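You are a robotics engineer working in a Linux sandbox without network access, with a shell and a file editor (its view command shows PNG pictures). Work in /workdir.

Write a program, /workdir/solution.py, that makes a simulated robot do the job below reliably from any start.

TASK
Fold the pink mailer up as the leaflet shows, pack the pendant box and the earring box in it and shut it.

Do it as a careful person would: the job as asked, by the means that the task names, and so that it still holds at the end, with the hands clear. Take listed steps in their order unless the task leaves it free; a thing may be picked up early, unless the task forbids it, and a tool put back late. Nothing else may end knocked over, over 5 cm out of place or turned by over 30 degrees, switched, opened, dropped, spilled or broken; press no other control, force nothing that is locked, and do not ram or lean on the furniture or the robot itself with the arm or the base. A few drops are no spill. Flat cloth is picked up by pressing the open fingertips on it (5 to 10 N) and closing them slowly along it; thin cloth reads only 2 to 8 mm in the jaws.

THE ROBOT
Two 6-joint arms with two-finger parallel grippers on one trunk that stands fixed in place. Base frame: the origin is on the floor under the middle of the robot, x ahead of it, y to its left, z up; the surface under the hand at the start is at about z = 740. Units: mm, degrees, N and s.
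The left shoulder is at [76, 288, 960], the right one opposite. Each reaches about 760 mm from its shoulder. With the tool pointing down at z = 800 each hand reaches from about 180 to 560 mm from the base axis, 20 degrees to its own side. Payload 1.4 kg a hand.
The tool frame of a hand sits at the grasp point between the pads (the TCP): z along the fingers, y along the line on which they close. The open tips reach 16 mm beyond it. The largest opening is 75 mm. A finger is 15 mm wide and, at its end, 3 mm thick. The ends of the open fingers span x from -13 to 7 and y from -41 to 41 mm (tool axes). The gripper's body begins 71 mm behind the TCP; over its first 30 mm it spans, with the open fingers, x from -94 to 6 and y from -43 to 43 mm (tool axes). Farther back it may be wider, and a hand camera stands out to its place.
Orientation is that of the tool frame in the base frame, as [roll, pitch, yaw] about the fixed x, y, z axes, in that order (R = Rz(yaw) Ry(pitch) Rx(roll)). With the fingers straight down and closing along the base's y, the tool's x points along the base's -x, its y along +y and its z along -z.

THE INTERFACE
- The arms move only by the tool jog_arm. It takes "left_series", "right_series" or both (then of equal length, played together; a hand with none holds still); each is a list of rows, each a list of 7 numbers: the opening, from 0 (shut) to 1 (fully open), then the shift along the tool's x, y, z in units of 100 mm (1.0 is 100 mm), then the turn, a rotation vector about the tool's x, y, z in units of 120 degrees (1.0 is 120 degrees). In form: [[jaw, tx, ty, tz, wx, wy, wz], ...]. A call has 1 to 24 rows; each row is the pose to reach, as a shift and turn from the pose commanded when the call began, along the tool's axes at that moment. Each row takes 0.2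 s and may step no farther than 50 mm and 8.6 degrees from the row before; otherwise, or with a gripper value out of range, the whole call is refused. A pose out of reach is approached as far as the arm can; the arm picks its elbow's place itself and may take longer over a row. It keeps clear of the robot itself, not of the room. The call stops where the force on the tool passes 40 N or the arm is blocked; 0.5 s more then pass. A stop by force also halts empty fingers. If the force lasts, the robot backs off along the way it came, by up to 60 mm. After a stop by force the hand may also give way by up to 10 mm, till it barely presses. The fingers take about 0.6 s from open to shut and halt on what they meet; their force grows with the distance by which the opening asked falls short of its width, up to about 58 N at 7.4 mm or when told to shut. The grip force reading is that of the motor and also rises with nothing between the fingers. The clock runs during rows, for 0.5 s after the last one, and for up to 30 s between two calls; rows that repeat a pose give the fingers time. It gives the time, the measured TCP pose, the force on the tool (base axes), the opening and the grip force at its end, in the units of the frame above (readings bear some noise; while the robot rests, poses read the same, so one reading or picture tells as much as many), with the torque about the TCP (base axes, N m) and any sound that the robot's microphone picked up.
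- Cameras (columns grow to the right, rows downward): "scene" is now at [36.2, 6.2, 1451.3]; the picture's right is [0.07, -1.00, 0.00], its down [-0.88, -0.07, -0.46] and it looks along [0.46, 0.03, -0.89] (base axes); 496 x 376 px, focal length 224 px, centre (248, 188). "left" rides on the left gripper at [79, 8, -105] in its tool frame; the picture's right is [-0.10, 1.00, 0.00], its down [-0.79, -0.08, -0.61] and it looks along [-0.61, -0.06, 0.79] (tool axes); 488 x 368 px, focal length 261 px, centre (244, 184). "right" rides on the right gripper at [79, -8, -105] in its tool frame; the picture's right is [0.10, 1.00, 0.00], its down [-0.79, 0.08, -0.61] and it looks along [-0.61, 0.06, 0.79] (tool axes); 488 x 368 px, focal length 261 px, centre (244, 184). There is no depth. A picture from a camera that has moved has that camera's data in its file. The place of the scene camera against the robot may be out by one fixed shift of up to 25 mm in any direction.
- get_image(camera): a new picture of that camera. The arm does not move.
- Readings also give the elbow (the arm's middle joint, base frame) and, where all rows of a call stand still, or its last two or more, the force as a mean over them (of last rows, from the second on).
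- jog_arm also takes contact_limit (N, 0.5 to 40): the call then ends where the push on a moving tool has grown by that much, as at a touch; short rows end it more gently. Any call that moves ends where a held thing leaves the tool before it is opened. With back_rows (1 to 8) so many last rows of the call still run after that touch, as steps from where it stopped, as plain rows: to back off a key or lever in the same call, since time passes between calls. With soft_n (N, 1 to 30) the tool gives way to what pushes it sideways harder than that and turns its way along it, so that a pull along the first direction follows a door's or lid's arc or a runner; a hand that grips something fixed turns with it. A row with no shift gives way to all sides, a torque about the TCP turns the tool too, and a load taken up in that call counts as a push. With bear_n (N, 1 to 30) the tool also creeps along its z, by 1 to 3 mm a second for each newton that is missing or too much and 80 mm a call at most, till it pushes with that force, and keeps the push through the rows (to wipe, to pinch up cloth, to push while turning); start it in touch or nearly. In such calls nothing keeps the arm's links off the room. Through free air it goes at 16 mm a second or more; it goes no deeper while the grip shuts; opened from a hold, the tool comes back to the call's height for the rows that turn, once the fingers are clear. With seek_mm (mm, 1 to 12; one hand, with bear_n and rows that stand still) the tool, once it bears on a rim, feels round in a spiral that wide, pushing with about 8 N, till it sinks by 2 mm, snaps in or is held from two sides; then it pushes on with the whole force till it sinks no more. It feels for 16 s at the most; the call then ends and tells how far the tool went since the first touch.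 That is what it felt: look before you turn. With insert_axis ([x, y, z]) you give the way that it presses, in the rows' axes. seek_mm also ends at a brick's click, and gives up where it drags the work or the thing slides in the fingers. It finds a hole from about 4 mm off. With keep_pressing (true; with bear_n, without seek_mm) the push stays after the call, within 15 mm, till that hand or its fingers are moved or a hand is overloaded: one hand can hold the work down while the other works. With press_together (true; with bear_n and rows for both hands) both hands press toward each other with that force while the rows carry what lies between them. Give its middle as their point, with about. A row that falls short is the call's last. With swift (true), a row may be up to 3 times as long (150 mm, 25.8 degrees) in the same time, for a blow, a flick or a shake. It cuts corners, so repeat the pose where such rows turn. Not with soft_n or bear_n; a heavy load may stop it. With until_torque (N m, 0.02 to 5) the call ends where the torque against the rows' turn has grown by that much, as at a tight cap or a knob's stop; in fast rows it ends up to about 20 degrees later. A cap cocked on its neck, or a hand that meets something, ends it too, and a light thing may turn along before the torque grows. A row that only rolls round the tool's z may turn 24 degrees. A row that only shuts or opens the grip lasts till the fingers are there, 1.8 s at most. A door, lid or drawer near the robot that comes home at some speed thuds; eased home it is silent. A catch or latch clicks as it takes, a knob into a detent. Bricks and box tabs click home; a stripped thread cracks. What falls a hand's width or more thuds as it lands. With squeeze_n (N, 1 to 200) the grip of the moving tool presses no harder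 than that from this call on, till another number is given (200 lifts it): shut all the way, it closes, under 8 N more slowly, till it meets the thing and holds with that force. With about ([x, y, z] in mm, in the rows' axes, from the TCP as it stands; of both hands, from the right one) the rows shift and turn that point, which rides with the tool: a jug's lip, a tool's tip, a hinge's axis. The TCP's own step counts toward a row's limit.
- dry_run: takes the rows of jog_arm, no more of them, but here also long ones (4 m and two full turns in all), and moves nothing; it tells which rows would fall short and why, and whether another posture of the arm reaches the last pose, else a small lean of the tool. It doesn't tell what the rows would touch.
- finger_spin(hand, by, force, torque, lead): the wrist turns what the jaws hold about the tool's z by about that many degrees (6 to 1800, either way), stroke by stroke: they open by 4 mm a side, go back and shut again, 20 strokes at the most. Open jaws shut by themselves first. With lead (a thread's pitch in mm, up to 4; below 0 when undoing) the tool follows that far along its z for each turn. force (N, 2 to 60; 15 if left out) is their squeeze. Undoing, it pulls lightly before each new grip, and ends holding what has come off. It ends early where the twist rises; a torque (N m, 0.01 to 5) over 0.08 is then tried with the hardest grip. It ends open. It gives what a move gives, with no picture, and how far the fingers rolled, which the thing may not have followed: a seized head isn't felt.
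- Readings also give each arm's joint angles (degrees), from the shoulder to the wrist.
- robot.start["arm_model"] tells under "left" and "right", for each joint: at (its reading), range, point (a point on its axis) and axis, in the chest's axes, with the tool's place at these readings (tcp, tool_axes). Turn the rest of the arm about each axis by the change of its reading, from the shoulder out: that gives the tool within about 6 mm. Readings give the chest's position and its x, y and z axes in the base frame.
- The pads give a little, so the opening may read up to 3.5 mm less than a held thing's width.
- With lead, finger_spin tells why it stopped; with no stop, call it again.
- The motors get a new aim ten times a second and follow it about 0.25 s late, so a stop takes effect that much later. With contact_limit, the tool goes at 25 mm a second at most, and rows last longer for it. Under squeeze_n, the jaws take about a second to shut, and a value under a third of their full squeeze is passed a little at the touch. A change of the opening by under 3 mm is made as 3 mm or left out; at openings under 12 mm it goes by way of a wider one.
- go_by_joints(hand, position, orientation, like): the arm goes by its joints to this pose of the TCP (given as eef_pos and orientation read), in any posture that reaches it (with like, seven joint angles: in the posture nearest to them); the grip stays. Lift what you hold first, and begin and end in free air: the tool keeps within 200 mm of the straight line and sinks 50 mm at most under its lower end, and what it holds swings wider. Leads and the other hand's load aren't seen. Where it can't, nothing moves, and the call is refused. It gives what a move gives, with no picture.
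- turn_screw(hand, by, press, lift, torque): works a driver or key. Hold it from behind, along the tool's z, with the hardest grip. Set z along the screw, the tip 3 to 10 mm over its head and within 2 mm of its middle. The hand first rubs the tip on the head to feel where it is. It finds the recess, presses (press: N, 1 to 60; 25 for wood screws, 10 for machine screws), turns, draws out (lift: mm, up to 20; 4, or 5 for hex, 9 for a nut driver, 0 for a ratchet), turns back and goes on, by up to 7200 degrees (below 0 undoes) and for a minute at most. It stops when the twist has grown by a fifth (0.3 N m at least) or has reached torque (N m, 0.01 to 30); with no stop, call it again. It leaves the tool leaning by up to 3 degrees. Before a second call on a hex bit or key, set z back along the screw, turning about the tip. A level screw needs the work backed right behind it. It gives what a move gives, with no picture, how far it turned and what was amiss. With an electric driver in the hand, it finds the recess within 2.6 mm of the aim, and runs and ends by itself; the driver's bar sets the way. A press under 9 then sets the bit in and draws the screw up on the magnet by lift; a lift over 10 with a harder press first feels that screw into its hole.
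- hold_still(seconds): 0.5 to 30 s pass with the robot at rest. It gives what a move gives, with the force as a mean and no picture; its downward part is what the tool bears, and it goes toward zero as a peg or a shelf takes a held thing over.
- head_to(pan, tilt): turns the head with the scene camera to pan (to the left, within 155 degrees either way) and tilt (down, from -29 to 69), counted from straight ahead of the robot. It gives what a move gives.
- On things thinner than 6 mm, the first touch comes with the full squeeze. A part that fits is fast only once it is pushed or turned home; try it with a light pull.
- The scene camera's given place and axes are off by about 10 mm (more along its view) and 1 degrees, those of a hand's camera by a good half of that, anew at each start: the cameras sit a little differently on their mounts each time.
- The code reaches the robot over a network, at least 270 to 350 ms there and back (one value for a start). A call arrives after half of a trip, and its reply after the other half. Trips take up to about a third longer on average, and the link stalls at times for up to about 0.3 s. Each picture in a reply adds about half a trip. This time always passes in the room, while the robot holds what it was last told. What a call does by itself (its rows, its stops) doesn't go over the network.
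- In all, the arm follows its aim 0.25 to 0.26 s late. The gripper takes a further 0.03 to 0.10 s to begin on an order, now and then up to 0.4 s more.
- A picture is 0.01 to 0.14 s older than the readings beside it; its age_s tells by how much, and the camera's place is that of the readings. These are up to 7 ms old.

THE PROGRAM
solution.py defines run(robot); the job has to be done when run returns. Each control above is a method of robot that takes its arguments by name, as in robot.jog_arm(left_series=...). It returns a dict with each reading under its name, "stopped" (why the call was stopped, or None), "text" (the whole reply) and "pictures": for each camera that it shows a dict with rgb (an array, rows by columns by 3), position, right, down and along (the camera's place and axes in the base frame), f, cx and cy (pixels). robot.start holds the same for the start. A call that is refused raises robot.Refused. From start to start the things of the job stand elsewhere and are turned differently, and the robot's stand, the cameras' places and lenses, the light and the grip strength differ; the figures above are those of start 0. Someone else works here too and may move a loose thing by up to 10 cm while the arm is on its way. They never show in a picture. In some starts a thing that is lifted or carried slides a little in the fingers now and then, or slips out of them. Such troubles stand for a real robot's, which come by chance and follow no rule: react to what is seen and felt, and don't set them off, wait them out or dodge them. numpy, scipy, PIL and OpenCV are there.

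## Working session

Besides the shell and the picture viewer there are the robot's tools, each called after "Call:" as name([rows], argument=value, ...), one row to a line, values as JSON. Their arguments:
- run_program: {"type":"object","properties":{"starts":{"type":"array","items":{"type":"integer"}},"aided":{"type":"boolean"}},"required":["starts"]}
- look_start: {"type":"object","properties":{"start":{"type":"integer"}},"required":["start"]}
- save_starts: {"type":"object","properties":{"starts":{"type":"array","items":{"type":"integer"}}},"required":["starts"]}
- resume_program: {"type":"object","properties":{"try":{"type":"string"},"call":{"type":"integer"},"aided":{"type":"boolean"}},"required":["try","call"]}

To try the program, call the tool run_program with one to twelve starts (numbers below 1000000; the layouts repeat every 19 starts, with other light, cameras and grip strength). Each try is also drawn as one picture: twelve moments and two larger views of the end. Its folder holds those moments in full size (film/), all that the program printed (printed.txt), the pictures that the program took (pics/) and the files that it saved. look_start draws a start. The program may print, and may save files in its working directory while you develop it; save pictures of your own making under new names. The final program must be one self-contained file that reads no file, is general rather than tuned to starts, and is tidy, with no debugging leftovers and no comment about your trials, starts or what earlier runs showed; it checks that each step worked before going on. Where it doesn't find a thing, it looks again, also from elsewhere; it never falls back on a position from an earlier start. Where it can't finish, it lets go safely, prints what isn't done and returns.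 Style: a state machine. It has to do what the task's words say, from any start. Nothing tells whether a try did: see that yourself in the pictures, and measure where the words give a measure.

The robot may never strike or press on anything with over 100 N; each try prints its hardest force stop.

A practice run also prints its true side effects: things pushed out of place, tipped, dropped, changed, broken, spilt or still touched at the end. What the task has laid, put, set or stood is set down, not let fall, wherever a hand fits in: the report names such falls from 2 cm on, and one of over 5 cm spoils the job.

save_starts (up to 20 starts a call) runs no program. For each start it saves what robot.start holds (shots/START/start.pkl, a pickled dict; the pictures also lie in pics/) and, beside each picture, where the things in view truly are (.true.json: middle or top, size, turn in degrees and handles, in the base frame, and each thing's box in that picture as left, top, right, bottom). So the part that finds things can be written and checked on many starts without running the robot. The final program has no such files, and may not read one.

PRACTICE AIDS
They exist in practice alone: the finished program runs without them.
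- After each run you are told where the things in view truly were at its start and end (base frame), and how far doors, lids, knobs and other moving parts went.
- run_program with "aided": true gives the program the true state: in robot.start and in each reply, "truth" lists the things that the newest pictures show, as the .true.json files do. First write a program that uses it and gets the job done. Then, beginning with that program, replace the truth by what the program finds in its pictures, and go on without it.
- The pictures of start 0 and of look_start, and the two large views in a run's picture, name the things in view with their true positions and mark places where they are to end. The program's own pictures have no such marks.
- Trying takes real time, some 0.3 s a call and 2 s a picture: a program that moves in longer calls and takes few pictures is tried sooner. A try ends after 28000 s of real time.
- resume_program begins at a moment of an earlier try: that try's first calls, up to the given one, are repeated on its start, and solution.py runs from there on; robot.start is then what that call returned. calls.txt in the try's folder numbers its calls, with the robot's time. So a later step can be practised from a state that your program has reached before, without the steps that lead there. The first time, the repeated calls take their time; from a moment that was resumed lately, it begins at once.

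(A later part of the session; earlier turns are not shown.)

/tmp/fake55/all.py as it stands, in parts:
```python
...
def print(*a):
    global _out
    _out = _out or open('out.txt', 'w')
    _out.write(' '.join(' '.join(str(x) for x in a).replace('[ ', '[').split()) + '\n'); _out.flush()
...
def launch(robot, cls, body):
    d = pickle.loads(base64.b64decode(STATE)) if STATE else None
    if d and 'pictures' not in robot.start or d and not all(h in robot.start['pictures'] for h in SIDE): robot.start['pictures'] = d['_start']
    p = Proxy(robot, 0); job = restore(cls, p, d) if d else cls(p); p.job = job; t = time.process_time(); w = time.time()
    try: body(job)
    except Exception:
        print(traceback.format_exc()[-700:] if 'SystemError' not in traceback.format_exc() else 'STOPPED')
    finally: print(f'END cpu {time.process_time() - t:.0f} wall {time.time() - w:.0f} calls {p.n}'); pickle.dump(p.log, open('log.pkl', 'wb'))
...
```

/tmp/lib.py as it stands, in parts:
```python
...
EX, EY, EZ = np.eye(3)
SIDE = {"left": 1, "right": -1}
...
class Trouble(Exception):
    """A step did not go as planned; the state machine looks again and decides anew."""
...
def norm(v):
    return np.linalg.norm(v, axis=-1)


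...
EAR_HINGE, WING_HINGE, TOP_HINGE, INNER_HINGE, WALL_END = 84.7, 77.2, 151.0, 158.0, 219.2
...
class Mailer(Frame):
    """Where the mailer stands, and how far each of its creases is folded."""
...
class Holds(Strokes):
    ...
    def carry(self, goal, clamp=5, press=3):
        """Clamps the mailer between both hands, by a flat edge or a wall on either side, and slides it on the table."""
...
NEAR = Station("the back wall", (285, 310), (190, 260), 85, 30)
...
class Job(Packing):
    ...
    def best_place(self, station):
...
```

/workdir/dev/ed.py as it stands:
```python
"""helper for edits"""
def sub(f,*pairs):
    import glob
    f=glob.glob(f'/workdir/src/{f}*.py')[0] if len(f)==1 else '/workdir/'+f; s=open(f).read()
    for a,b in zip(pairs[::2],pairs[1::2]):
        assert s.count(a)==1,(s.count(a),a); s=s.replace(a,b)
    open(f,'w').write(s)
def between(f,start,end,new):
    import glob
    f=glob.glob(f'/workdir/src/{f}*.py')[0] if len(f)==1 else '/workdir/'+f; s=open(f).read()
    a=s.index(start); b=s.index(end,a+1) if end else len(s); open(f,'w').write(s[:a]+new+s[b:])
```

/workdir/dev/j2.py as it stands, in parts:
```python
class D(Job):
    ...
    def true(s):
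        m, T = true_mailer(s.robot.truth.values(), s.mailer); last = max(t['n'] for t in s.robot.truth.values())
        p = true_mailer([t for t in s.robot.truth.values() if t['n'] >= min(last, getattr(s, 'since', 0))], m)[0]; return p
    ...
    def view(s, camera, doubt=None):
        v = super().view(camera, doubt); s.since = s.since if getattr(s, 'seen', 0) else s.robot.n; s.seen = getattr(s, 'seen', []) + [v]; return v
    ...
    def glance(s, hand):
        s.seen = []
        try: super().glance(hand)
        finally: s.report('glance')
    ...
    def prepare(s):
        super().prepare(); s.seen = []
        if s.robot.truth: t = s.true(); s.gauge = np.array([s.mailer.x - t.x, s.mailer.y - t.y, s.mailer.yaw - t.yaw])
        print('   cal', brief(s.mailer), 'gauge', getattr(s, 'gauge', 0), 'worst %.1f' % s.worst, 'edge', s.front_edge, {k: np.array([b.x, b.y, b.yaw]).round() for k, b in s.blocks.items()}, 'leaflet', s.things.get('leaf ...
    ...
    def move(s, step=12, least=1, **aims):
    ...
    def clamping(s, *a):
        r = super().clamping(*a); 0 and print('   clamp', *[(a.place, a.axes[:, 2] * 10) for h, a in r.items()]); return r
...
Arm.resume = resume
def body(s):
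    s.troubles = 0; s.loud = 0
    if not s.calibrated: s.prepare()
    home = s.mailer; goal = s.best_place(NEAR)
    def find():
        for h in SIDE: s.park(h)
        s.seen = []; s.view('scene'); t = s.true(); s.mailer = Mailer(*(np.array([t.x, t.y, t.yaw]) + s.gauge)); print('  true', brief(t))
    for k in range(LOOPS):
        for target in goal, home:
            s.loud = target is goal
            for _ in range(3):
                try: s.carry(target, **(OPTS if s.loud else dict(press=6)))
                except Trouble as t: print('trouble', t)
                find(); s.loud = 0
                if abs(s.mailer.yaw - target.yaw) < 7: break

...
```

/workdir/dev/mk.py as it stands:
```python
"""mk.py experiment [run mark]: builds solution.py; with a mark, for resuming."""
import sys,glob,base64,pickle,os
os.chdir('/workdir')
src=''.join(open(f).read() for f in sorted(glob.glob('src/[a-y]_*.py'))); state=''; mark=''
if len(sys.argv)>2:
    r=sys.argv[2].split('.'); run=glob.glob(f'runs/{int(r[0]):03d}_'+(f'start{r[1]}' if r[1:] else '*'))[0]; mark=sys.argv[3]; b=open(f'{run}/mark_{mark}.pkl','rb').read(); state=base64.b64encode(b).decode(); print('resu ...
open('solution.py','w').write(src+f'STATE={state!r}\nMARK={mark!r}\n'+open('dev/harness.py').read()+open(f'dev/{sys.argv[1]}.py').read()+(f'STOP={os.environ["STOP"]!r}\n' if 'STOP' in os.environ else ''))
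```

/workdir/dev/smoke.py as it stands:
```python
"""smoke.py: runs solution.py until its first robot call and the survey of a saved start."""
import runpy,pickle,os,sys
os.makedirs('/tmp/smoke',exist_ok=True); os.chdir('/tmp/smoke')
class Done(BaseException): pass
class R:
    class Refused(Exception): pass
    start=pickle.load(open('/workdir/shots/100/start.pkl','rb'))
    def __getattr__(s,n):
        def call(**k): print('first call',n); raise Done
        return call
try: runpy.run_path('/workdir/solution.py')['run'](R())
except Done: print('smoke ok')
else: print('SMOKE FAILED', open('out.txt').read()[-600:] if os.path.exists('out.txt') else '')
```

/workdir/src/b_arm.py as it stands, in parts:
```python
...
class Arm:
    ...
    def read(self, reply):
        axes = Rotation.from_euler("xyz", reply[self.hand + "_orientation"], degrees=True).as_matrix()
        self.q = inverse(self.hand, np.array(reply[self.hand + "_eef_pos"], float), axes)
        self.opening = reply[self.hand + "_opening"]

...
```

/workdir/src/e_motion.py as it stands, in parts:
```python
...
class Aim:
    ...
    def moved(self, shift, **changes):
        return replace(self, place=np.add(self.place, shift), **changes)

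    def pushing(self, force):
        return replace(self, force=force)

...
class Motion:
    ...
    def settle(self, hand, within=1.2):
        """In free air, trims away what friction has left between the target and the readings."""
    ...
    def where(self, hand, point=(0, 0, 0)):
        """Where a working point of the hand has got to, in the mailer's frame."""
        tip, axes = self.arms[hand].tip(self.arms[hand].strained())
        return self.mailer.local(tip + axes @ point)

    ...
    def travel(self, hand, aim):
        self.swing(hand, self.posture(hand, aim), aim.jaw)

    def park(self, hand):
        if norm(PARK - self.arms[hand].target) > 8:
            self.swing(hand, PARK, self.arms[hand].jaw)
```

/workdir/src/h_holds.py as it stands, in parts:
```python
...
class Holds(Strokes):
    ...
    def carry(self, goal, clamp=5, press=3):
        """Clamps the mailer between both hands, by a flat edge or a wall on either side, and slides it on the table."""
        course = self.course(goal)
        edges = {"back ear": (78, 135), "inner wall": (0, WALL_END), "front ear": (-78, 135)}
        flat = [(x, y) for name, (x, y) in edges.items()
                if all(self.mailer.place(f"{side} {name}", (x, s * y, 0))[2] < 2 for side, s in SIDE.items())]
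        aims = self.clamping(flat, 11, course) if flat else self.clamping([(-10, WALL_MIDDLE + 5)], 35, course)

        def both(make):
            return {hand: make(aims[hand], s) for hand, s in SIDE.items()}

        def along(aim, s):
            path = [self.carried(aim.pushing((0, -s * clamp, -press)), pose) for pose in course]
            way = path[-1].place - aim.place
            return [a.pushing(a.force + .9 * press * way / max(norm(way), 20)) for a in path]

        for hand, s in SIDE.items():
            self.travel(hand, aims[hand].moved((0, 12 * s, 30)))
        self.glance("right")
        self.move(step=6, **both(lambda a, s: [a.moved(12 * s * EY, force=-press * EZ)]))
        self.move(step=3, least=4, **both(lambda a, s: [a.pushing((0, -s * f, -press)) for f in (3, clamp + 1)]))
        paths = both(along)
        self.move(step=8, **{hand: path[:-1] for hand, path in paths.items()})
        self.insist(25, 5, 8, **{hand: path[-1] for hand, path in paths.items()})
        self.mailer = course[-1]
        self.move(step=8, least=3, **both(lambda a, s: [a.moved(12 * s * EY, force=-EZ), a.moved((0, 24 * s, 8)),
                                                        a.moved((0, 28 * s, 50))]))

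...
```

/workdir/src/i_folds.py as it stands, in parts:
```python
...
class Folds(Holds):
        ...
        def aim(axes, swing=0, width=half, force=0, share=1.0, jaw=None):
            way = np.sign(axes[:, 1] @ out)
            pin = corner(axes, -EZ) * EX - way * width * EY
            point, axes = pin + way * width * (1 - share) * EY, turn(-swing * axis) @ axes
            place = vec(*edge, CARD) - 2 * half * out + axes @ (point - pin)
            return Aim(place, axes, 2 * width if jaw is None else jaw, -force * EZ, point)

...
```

```bash
cd /workdir && cat runs/146_start62/out.txt | sed 's/F \[[^]]*\]//g' | tr '\n' ' ' | sed 's/carry/\n/g'
```

```text
 l [3.9 0.3 0.9]  r [5. -2.3 -0.3]  true 328.7 193.9 2.5 true 372.2 179.6 -31.6 
 l [-26.8 -43.2 2.4]  r [3.6 62.9 12.4]  true 279.6 158.0 -13.2 true 330.5 193.5 2.9 true 372.1 181.2 -31.9 
 l [-22.1 -43. 2.4]  r [2.2 63.3 13.3]  true 286.2 152.5 -13.4 true 332.5 194.4 2.9 true 374.1 180.6 -32.9 
 l [-6. -32.2 1.4]  r [3. 63.4 12.8]  true 292.9 150.7 -12.2 true 332.6 194.1 2.4 true 375.8 180.6 -33.4 
 l [7.1 1.9 1.8]  r [4.7 -4. -0.5]  true 329.4 197.1 0.4 true 371.1 183.3 -32.5 
 l [-17.4 -42.9 2.6]  r [5.5 62.1 11.7]  true 283.7 146.1 -14.3 true 331.5 191.3 3.5 true 372.4 181.6 -31.4 
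 l [4.7 1.8 1.7]  r [4.6 -3.9 -0.3]  true 328.8 196.3 0.8 true 372.3 183.8 -32.6 TEXT 295 stopped in row 9 (right hand): the force on the tool passed its limit [] left q [ 4. 65. 0. 57. 60. 80. -33.] from [ 3. 67. 53. 62. 80. -34.] to [ 6. 67. 58. 64. 74. -31.] at [514.8, 260.9, 754.8]  rows 9 right q [42. 44. 0. 98. 26. 88. 75.] from [41. 42. 102. 26. 88. 74.] to [42. 45. 96. 18. 88. 76.] at [358.2, 29.8, 760.9]  rows 9 trouble an arm stopped: stopped in row 9 (right hand): the force on the tool passed its limit at 40 N (the readings are from after the stop); the commanded pose is now the measured one true 372.3 183.9 -32.1 true 326.0 198.0 0.3 true 372.1 179.1 -29.7 
 l [7.7 1.9 1.6]  r [0.7 -6.3 -0.6]  true 330.3 200.3 -1.9 true 374.2 178.9 -31.5 
 l [6.7 1.9 1.3]  r [-0.4 -6.8 -0.1]  true 326.3 199.9 -0.9 true 372.2 178.0 -30.9 
 l [6.3 1.7 1.7]  r [0.6 -6. -0.2]  true 330.6 200.1 -2.7 true 371.1 181.6 -31.1 
 l [7.5 1.5 1.8]  r [-0.8 -7.3 -0.4]  true 329.2 200.1 -1.7 true 373.8 179.5 -31.2 
 l [7.1 2.2 1.4]  r [1. -5.7 0. ]  true 329.1 200.5 -2.1 true 370.0 179.7 -29.8 
 l [7.8 2.6 1.6]  r [0.7 -5.7 -0.1]  true 326.7 199.1 -0.9 true 373.7 178.8 -30.0 END cpu 27 wall 406 calls 456 
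```

```bash
cd /workdir && sed -n 1,18p src/b_arm.py && sed -n 116,178p src/b_arm.py && python3 - <<'E'
s=open('/workdir/dev/j2.py').read()
s=s[:s.index("def body(s):")]+'''
def clamp_test(s, goal, way):
    course = s.course(goal); aims = s.clamping([(78, 135), (0, WALL_END), (-78, 135)], 11, course); press = 3; out = []
    both = lambda make: {hand: make(aims[hand], k) for hand, k in SIDE.items()}
    def note(): out.append(' '.join('%5.1f %4.1f' % tuple(((s.where(h, aims[h].point) - aims[h].place) * [1, k, 1])[1:]) for h, k in SIDE.items()))
    for hand, k in SIDE.items(): s.travel(hand, aims[hand].moved((0, 12 * k, 30)))
    s.glance('right')
    s.move(step=6, **both(lambda a, k: [a.moved(12 * k * EY, force=-press * EZ)])); note()
    if way == 0:
        s.move(step=3, least=4, **both(lambda a, k: [a.pushing((0, -k * f, -press)) for f in (3, 6)])); note()
    if way == 1:
        for f in (1.5, 3, 4.5, 6): s.move(step=3, least=2, **both(lambda a, k: [a.pushing((0, -k * f, -press))])); note()
    if way == 2:
        for f in (0, 3, 6): s.move(step=3, least=4, **both(lambda a, k: [a.pushing((0, -k * f, -press))])); note()
    print(way, ' | '.join(out))
    s.move(step=8, least=3, **both(lambda a, k: [a.moved(12 * k * EY, force=-EZ), a.moved((0, 24 * k, 8)), a.moved((0, 28 * k, 50))]))
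def body(s):
    s.troubles = 0; s.loud = 0
    if not s.calibrated: s.prepare()
    home = s.mailer; goal = s.best_place(NEAR)
    def find():
        for h in SIDE: s.park(h)
        s.seen = []; s.view('scene'); t = s.true(); s.mailer = Mailer(*(np.array([t.x, t.y, t.yaw]) + s.gauge))
    for way in WAYS:
        try: clamp_test(s, goal, way)
        except Trouble as t: print('trouble', str(t)[:60])
        find()
        for _ in range(2):
            if norm(s.mailer.origin - home.origin) > 12 or abs(s.mailer.yaw - home.yaw) > 4:
                with suppress(Trouble): s.carry(home)
                find()
def run(robot): launch(robot, D, body)
STOP, TROUBLES, REPEATS = '', 5, 4
WAYS = [0, 1, 2] * 6
'''
open('/workdir/dev/j3.py','w').write(s)
E
python3 dev/mk.py j3 136.62 2
```

```text
# ---------------------------------------------------------------- the arms

JOINT_LOW = np.array([-148.0, -88, 22, -88, 2, -118])
JOINT_HIGH = np.array([173.0, 118, 175, 80, 178, 118])
UPPER_ARM, FOREARM, ELBOW_BEND, WRIST_LINK = 264.0, 252.24, 13.755, 73.95
WRIST = np.array([-44.0, 0, -166.3])             # wrist centre in the tool frame
TIP = np.array([-2.0, 0, 16])                    # midway between the fingertips, in the tool frame
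OPEN = 75.0
STIFFNESS = np.radians([80, 80, 80, 10, 10, 10])  # N m per degree of lag
PLAY = np.array([.15, .42, .35, .28, .25, .28])  # lag that friction leaves in each joint
FLEX = np.array([.07, .07, .07, .8, .8, .8])     # degrees per N m that the motors do not read
LINK_MASS = np.array([1.3, .9, .45, .4, .55])
ROOM_SIDE = 660.0                                # the arms keep within this of the robot's middle
ROOT_RADIUS = 72.0                               # of the housing on which an arm turns
PIVOT = np.array([400.0, 0, TABLE])
ERROR_SIZES = np.repeat([2, 2, 6, .6, 12, 1.2, .5], [3, 3, 3, 3, 3, 3, 2])  # usual sizes of an arm's errors


class Arm:
    """One arm: what its motors read, what it was last told, and how its true pose differs.

    `errors` holds the joints' offsets (0:6), the shift and turn of the camera on its mount (6:12),
    those of the whole arm (12:18), and how much more than FLEX the big and small joints sag (18:20).
    """

    def __init__(self, hand, start):
        self.hand, self.errors = hand, np.zeros(20)
        self.read(start)
        chain, (place, axes) = Chain(hand, self.q), given_pose(start["pictures"][hand])
        self.mount = chain.axes.T @ (place - chain.tcp), chain.axes.T @ axes
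        self.jaw = self.asked = min(self.opening, OPEN)  # the opening that is planned, and the one last sent
        self.drift = np.zeros(6)
        self.load, self.squeeze = 0.0, None  # the radius of what the fingers carry, and how hard they hold it
        self.halt()

    def read(self, reply):
        axes = Rotation.from_euler("xyz", reply[self.hand + "_orientation"], degrees=True).as_matrix()
        self.q = inverse(self.hand, np.array(reply[self.hand + "_eef_pos"], float), axes)
        self.opening = reply[self.hand + "_opening"]

    def halt(self):
        """After a stop, the robot's command is where the arm stands."""
        self.command, self.target = self.q.copy(), self.q.copy()
        self.trim, self.push, self.adrift = np.zeros(6), np.zeros(6), False

    def fall_short(self, before, last, distance):
        """The call has ended so far short of its last command."""
        self.halt()
        length = norm(Chain(self.hand, last).tcp - Chain(self.hand, before).tcp)
        self.command, self.adrift = last + (before - last) * min(distance / (length + .1), 1), True

    def resume(self):
        """The robot may change its command as the jaws let go. In free air, that shows as an unexplained lag."""
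        expected = self.q + PLAY * self.drift
        changed = self.adrift and (np.abs(self.command - expected - self.trim) > 2 * PLAY + .25).any()
        if changed:
            self.command, self.trim = expected, np.zeros(6)
        self.adrift = False
        return changed

    def sag(self, q, errors):
        return errors[:6] + FLEX * (1 + np.repeat(errors[18:], 3)) * Chain(self.hand, q).weight()

    def frame(self, q, errors=None):
        """True place and axes of the tool at the readings q."""
        errors = self.errors if errors is None else errors
        chain, tilt = Chain(self.hand, q + self.sag(q, errors)), turn(errors[15:18])
        return PIVOT + (chain.tcp - PIVOT) @ tilt.T + errors[12:15], tilt @ chain.axes

    def tip(self, q=None):
        tcp, axes = self.frame(self.q if q is None else q)
        return tcp + axes @ TIP, axes

    def strained(self):
        """The readings at which the free arm would stand as it now does under its load."""
        return self.q - FLEX * STIFFNESS * (self.command - self.q - PLAY * self.drift - self.trim)

    def camera(self, q, errors=None):
        errors = self.errors if errors is None else errors
        tcp, axes = self.frame(q, errors)
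        return tcp + axes @ (self.mount[0] + errors[6:9]), axes @ turn(errors[9:12]) @ self.mount[1]
resume 136_start62 call 79
```

Call:
resume_program(try="136_start62", call=79, aided=true)

```text
start 62: the program ran to its end; ended at 1060 s after 327 calls; force stops 0; side effects: none; picture: runs/147_start62/film.png
truly, at the start (base frame, mm): pink mailer middle [367.0, 188.0, 741.0], turned -124.0 degrees; pendant box middle [294.0, -219.0, 757.0], turned 175.0 degrees; pink mailer inside top [370.0, 186.0, 743.0], turned -124.0 degrees; earring box middle [304.0, -114.0, 757.0], turned 175.0 degrees; pink mailer right front ear middle [237.0, 144.0, 741.0], turned to -0.0 degrees (shut 90.0, open 0.0); pink mailer front wall middle [296.0, 235.0, 741.0], turned to 0.0 degrees (shut 90.0, open 0.0); pink mailer right outer wall middle [300.0, 88.0, 741.0], turned to -0.0 degrees (shut 90.0, open 0.0); pink mailer right wall top middle [281.0, 59.0, 741.0], turned to 0.0 degrees (shut 90.0, open 0.0); pink mailer right inner wall middle [262.0, 31.0, 741.0], turned to 0.0 degrees (shut 90.0, open 0.0); pink mailer right back ear middle [377.0, 51.0, 741.0], turned to 0.0 degrees (shut 90.0, open 0.0); pink mailer back wall middle [438.0, 140.0, 741.0], turned to -0.0 degrees (shut 90.0, open 0.0); pink mailer left front ear middle [358.0, 325.0, 741.0], turned to -0.0 degrees (shut 90.0, open 0.0); pink mailer left outer wall middle [434.0, 288.0, 741.0], turned to -0.0 degrees (shut 90.0, open 0.0); pink mailer left back ear middle [497.0, 232.0, 741.0], turned to 0.0 degrees (shut 90.0, open 0.0); pink mailer left wall top middle [453.0, 317.0, 741.0], turned to 0.0 degrees (shut 90.0, open 0.0); pink mailer right lid wing middle [453.0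, 10.0, 741.0], turned to 0.0 degrees (shut 90.0, open 0.0)
truly, at the end (base frame, mm): pink mailer middle [370.0, 186.0, 741.0], turned -123.0 degrees; pendant box middle [293.0, -227.0, 757.0], turned 177.0 degrees; pink mailer inside top [373.0, 184.0, 743.0], turned -123.0 degrees; earring box middle [299.0, -122.0, 757.0], turned 177.0 degrees; pink mailer left front ear middle [358.0, 323.0, 742.0], turned to 0.0 degrees (shut 90.0, open 0.0); pink mailer left wall top middle [453.0, 317.0, 742.0], turned to 0.0 degrees (shut 90.0, open 0.0); pink mailer left inner wall middle [472.0, 345.0, 742.0], turned to 0.0 degrees (shut 90.0, open 0.0); pink mailer left outer wall middle [435.0, 287.0, 742.0], turned to 0.0 degrees (shut 90.0, open 0.0); pink mailer front wall middle [298.0, 233.0, 742.0], turned to 0.0 degrees (shut 90.0, open 0.0); order board middle [295.0, -178.0, 744.0], turned 177.0 degrees; pink mailer left back ear middle [499.0, 232.0, 742.0], turned to 0.0 degrees (shut 90.0, open 0.0); pink mailer right front ear middle [240.0, 141.0, 742.0], turned to 0.0 degrees (shut 90.0, open 0.0); pink mailer back wall middle [442.0, 140.0, 742.0], turned to 0.0 degrees (shut 90.0, open 0.0); pink mailer right outer wall middle [305.0, 86.0, 742.0], turned to 0.0 degrees (shut 90.0, open 0.0); pink mailer left lid wing middle [566.0, 179.0, 742.0], turned to 0.0 degrees (shut 90.0, open 0.0); pink mailer right wall top middle [286.0, 56.0, 742.0], turned to 0.0 degrees (shut 90.0, open 0.0)
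truly, parts that move: pink mailer right front ear turns from 90 (shut) to 0 (open) degrees: -0 at the start, -0 to -0 on the way, 0 at the end; pink mailer front wall turns from 90 (shut) to 0 (open) degrees: 0 at the start, 0 to 0 on the way, 0 at the end; pink mailer right outer wall turns from 90 (shut) to 0 (open) degrees: -0 at the start, -0 to -0 on the way, 0 at the end; pink mailer right wall top turns from 90 (shut) to 0 (open) degrees: 0 at the start, 0 to 0 on the way, 0 at the end; pink mailer right inner wall turns from 90 (shut) to 0 (open) degrees: 0 at the start, 0 to 0 on the way, -0 at the end; pink mailer right back ear turns from 90 (shut) to 0 (open) degrees: 0 at the start, 0 to 0.4 on the way, 0.2 at the end; pink mailer back wall turns from 90 (shut) to 0 (open) degrees: -0 at the start, -0 to -0 on the way, 0 at the end; pink mailer left front ear turns from 90 (shut) to 0 (open) degrees: -0 at the start, -0 to -0 on the way, 0 at the end
```

```bash
cd /workdir && sort -s -k1,1 runs/147_start62/out.txt | cut -c1-200
```

```text
0 11.4 1.1 21.8 0.6 | -34.8 2.0 -44.9 14.7
0 10.9 1.5 9.3 1.7 | 1.0 2.3 1.7 -0.4
0 10.4 1.2 20.9 0.8 | -6.5 2.4 10.6 -0.2
0 12.4 1.4 22.7 0.3 | 1.0 2.3 3.0 -0.4
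0 12.7 1.5 21.9 0.6 | 5.1 1.6 -1.8 -0.0
0 13.4 0.8 21.4 0.5 | 2.5 1.5 1.1 -0.1
1 9.5 1.5 19.7 0.9 | 5.3 2.5 8.0 0.7 | 0.4 2.6 -0.4 0.8 | 1.1 1.9 0.8 0.4 | 1.6 2.1 2.3 -0.6
1 11.3 1.8 21.1 0.7 | 6.9 2.3 22.8 0.4 | -1.0 2.4 -16.4 3.8 | -20.8 2.1 -30.6 7.4 | -35.8 2.8 -40.4 10.6
1 13.0 1.3 20.5 0.9 | -1.3 2.2 22.7 0.7 | -2.6 2.2 -16.6 6.7 | -16.5 2.1 -29.5 7.0 | -33.8 2.4 -42.2 12.0
1 11.1 1.2 22.7 0.7 | 3.6 2.0 24.3 0.4 | -5.1 1.8 5.8 0.5 | -4.7 2.3 7.0 0.0 | -4.4 2.1 8.4 -0.1
1 12.1 1.3 21.1 0.7 | 6.2 2.6 19.5 0.7 | -6.3 2.4 -17.5 7.5 | -18.1 2.6 -30.1 7.0 | -33.6 2.8 -44.2 12.8
1 12.0 1.2 22.1 0.4 | 7.0 1.7 23.3 0.5 | -8.3 2.7 -14.7 4.0 | -15.3 2.6 -28.5 5.8 | -30.7 2.3 -42.5 10.5
2 11.4 1.3 21.8 0.9 | 9.0 2.1 22.8 0.7 | -3.9 2.2 -16.8 3.5 | -31.2 2.5 -42.1 10.8
2 12.4 1.9 21.7 0.5 | 9.8 1.9 22.7 0.9 | -2.9 2.4 -13.1 3.4 | -30.3 2.5 -42.3 11.7
2 11.2 1.3 23.0 0.8 | 9.6 2.1 24.4 0.8 | 1.6 2.2 -1.6 0.7 | 2.9 2.2 1.1 -0.7
2 11.1 1.3 21.3 0.5 | 9.1 1.9 22.1 0.8 | -13.1 2.7 -17.6 4.1 | -34.4 2.3 -41.1 10.3
2 12.7 0.8 20.9 0.8 | 11.0 1.6 21.9 0.6 | 0.6 1.5 -0.7 0.4 | 1.7 1.1 1.9 0.1
2 11.4 1.2 21.8 0.9 | 9.2 2.0 22.8 0.9 | -0.8 1.9 1.4 0.1 | 0.2 1.9 3.9 -0.4
END cpu 23 wall 315 calls 406
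plan r cost [39]
plan r cost [70]
plan r cost [76]
plan r cost [45]
```

```bash
cd /workdir && python3 - <<'E'
s=open('/workdir/dev/j3.py').read()
s=s.replace("""    s.move(step=6, **both(lambda a, k: [a.moved(12 * k * EY, force=-press * EZ)])); note()
    if way == 0:""","""    g = {3: 7, 4: 4.5}[way]
    s.move(**both(lambda a, k: [a.moved((0, g * k, 5))]))
    for hand in SIDE: s.settle(hand, 1.5)
    s.move(least=3, **both(lambda a, k: [a.moved(g * k * EY, force=-press * EZ)])); note()
    if way >= 3:""").replace("WAYS = [0, 1, 2] * 6","WAYS = [3, 4] * 10")
open('/workdir/dev/j3.py','w').write(s)
E
python3 dev/mk.py j3 136.62 2
```

```text
resume 136_start62 call 79
```

Call:
resume_program(try="136_start62", call=79, aided=true)

```text
start 62: the program ran to its end; ended at 932 s after 326 calls; force stops 0; side effects: none; picture: runs/148_start62/film.png
truly, at the start (base frame, mm): pink mailer middle [367.0, 188.0, 741.0], turned -124.0 degrees; pendant box middle [294.0, -219.0, 757.0], turned 175.0 degrees; pink mailer inside top [370.0, 186.0, 743.0], turned -124.0 degrees; earring box middle [304.0, -114.0, 757.0], turned 175.0 degrees; pink mailer right front ear middle [237.0, 144.0, 741.0], turned to -0.0 degrees (shut 90.0, open 0.0); pink mailer front wall middle [296.0, 235.0, 741.0], turned to 0.0 degrees (shut 90.0, open 0.0); pink mailer right outer wall middle [300.0, 88.0, 741.0], turned to -0.0 degrees (shut 90.0, open 0.0); pink mailer right wall top middle [281.0, 59.0, 741.0], turned to 0.0 degrees (shut 90.0, open 0.0); pink mailer right inner wall middle [262.0, 31.0, 741.0], turned to 0.0 degrees (shut 90.0, open 0.0); pink mailer right back ear middle [377.0, 51.0, 741.0], turned to 0.0 degrees (shut 90.0, open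 0.0); pink mailer back wall middle [438.0, 140.0, 741.0], turned to -0.0 degrees (shut 90.0, open 0.0); pink mailer left front ear middle [358.0, 325.0, 741.0], turned to -0.0 degrees (shut 90.0, open 0.0); pink mailer left outer wall middle [434.0, 288.0, 741.0], turned to -0.0 degrees (shut 90.0, open 0.0); pink mailer left back ear middle [497.0, 232.0, 741.0], turned to 0.0 degrees (shut 90.0, open 0.0); pink mailer left wall top middle [453.0, 317.0, 741.0], turned to 0.0 degrees (shut 90.0, open 0.0); pink mailer right lid wing middle [453.0, 10.0, 741.0], turned to 0.0 degrees (shut 90.0, open 0.0)
truly, at the end (base frame, mm): pink mailer middle [374.0, 195.0, 742.0], turned -122.0 degrees; pendant box middle [294.0, -219.0, 757.0], turned 175.0 degrees; pink mailer inside top [378.0, 193.0, 743.0], turned -122.0 degrees; earring box middle [304.0, -114.0, 757.0], turned 175.0 degrees; pink mailer left front ear middle [361.0, 332.0, 742.0], turned to 0.0 degrees (shut 90.0, open 0.0); pink mailer left wall top middle [457.0, 327.0, 742.0], turned to 0.0 degrees (shut 90.0, open 0.0); pink mailer left outer wall middle [438.0, 297.0, 742.0], turned to 0.0 degrees (shut 90.0, open 0.0); pink mailer left inner wall middle [475.0, 356.0, 742.0], turned to -0.0 degrees (shut 90.0, open 0.0); pink mailer front wall middle [302.0, 241.0, 742.0], turned to 0.0 degrees (shut 90.0, open 0.0); pink mailer left back ear middle [503.0, 243.0, 742.0], turned to 0.3 degrees (shut 90.0, open 0.0); order board middle [299.0, -169.0, 744.0], turned 175.0 degrees; pink mailer right front ear middle [245.0, 148.0, 742.0], turned to 0.0 degrees (shut 90.0, open 0.0); pink mailer back wall middle [447.0, 150.0, 742.0], turned to -0.0 degrees (shut 90.0, open 0.0); pink mailer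 right outer wall middle [310.0, 94.0, 742.0], turned to 0.0 degrees (shut 90.0, open 0.0); pink mailer left lid wing middle [571.0, 190.0, 742.0], turned to 0.0 degrees (shut 90.0, open 0.0); pink mailer right wall top middle [292.0, 64.0, 742.0], turned to 0.0 degrees (shut 90.0, open 0.0)
truly, parts that move: pink mailer right front ear turns from 90 (shut) to 0 (open) degrees: -0 at the start, -0 to -0 on the way, 0 at the end; pink mailer front wall turns from 90 (shut) to 0 (open) degrees: 0 at the start, 0 to 0 on the way, 0 at the end; pink mailer right outer wall turns from 90 (shut) to 0 (open) degrees: -0 at the start, -0 to -0 on the way, 0 at the end; pink mailer right wall top turns from 90 (shut) to 0 (open) degrees: 0 at the start, 0 to 0 on the way, 0 at the end; pink mailer right inner wall turns from 90 (shut) to 0 (open) degrees: 0 at the start, 0 to 0 on the way, 0 at the end; pink mailer right back ear turns from 90 (shut) to 0 (open) degrees: 0 at the start, 0 to 0.6 on the way, 0.1 at the end; pink mailer back wall turns from 90 (shut) to 0 (open) degrees: -0 at the start, -0 to -0 on the way, -0 at the end; pink mailer left front ear turns from 90 (shut) to 0 (open) degrees: -0 at the start, -0 to -0 on the way, 0 at the end
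```

```bash
cd /workdir && sort -s -k1,1 runs/148_start62/out.txt | cut -c1-200 | grep -v "^plan"
```

```text
3 5.8 1.1 7.9 0.6 | 1.5 1.4 2.8 -0.5
3 5.5 1.2 7.6 1.0 | 2.3 2.2 1.3 -0.2
3 6.1 1.5 7.4 1.1 | 4.9 1.8 -2.0 -0.3
3 8.0 1.7 9.4 0.8 | -1.6 2.3 5.7 -0.1
3 8.2 1.3 9.8 0.9 | 3.2 1.9 0.5 0.1
3 5.8 1.8 9.5 0.9 | 4.7 1.8 -1.3 -0.4
3 8.3 1.4 9.2 0.8 | 4.0 2.0 -0.1 0.4
3 7.0 1.5 9.5 0.8 | -2.5 2.2 6.4 -0.4
3 6.0 1.8 8.0 0.8 | 5.0 2.3 -1.3 -0.1
3 7.2 1.5 8.8 0.9 | 3.7 2.1 -0.4 0.2
4 5.4 1.0 5.6 1.0 | 3.8 1.3 0.1 -0.2
4 5.3 1.3 7.9 0.6 | 4.6 2.3 -1.1 -0.0
4 2.8 1.7 5.9 0.6 | 2.4 1.8 1.4 -0.3
4 4.8 1.3 6.0 0.8 | 3.3 1.8 -0.2 0.3
4 4.7 1.4 7.5 0.6 | 3.9 1.5 -0.0 -0.2
4 5.5 2.0 6.1 0.8 | 3.1 2.7 0.1 0.2
4 3.2 1.1 9.8 1.0 | 1.5 2.0 2.1 -0.1
4 4.6 1.2 7.5 0.7 | 2.3 1.9 1.6 -0.4
4 5.2 1.7 8.6 0.9 | 2.9 2.1 0.9 -0.2
4 6.3 1.6 7.9 0.8 | 3.0 1.7 0.5 -0.0
END cpu 17 wall 240 calls 405
```

```bash
cd /workdir && python3 - <<'E'
exec(open('dev/ed.py').read())
sub('h','''        self.move(step=6, **both(lambda a, s: [a.moved(12 * s * EY, force=-press * EZ)]))
        self.move(step=3, least=4, **both(lambda a, s: [a.pushing((0, -s * f, -press)) for f in (3, clamp + 1)]))
''','''        self.move(**both(lambda a, s: [a.moved((0, 7 * s, 5))]))  # fingers that slide far stick, then jump the edge
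        for hand in SIDE:
            self.settle(hand, 1.5)
        self.move(least=3, **both(lambda a, s: [a.moved(7 * s * EY, force=-press * EZ)]))
        self.move(step=3, least=4, **both(lambda a, s: [a.pushing((0, -s * f, -press)) for f in (3, clamp + 1)]))
        if sum(SIDE[hand] * (aim.place - self.where(hand, aim.point))[1] for hand, aim in aims.items()) > 40:
            raise Trouble("a fingertip has slipped over the card's edge")
''')
E
grep -n -B3 -A4 "force on the tool" runs/14[0-2]_*/out.txt runs/13[3-9]_*/out.txt | grep -v "^--" | grep -E "TEXT|left q|right q|!!|^[^ ]+-[0-9]+-[0-9]+ " | sed 's/runs\///; s/\/out.txt//; s/the force on the tool passed its limit//' | cut -c1-230 | tail -50
```

```text
142_start78-5-3 hook the left lid wing [call 86 t 243 cpu 29]
142_start78:7:TEXT 98 stopped in row 2 (left hand):  a []
142_start78-8-left q [10. 62. 0. 63. 62. 111. 10.] from [ 8. 60. 66. 58. 105. 7.] to [11. 68. 65. 54. 108. 13.] at [481.3, 278.4, 772.1] F [1.9, -0.1, 0.1] rows 2
142_start78-9-!! ['hook', 'move', 'move', 'jog']
142_start78-14-4 lift the back wall [call 106 t 279 cpu 31]
134_start60-7-3 hook the left lid wing [call 91 t 258 cpu 25]
134_start60:10:TEXT 102 stopped in row 4 (left hand):  a []
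134_start60-11-left q [11. 65. 0. 56. 64. 113. 13.] from [3. 61. 64. 55. 92. 5.] to [13. 73. 57. 58. 112. 19.] at [499.3, 270.1, 771.2] F [4.7, -0.7, 0.1] rows 4
134_start60-12-!! ['hook', 'move', 'move', 'jog']
134_start60-17-4 lift the back wall [call 110 t 292 cpu 26]
139_start60:10:TEXT 102 stopped in row 6 (left hand):  a []
139_start60-11-left q [ 9. 63. 0. 58. 62. 108. 11.] from [3. 62. 63. 56. 93. 5.] to [13. 73. 56. 58. 112. 19.] at [502.0, 275.4, 769.2] F [4.6, -1.2, 1.6] rows 7
139_start60-12-!! ['hook', 'move', 'move', 'jog']
139_start60-17-4 lift the back wall [call 110 t 295 cpu 29]
```

```bash
cd /workdir && python3 dev/mk.py j1 && python3 dev/smoke.py
```

```text
first call jog_arm
smoke ok
```

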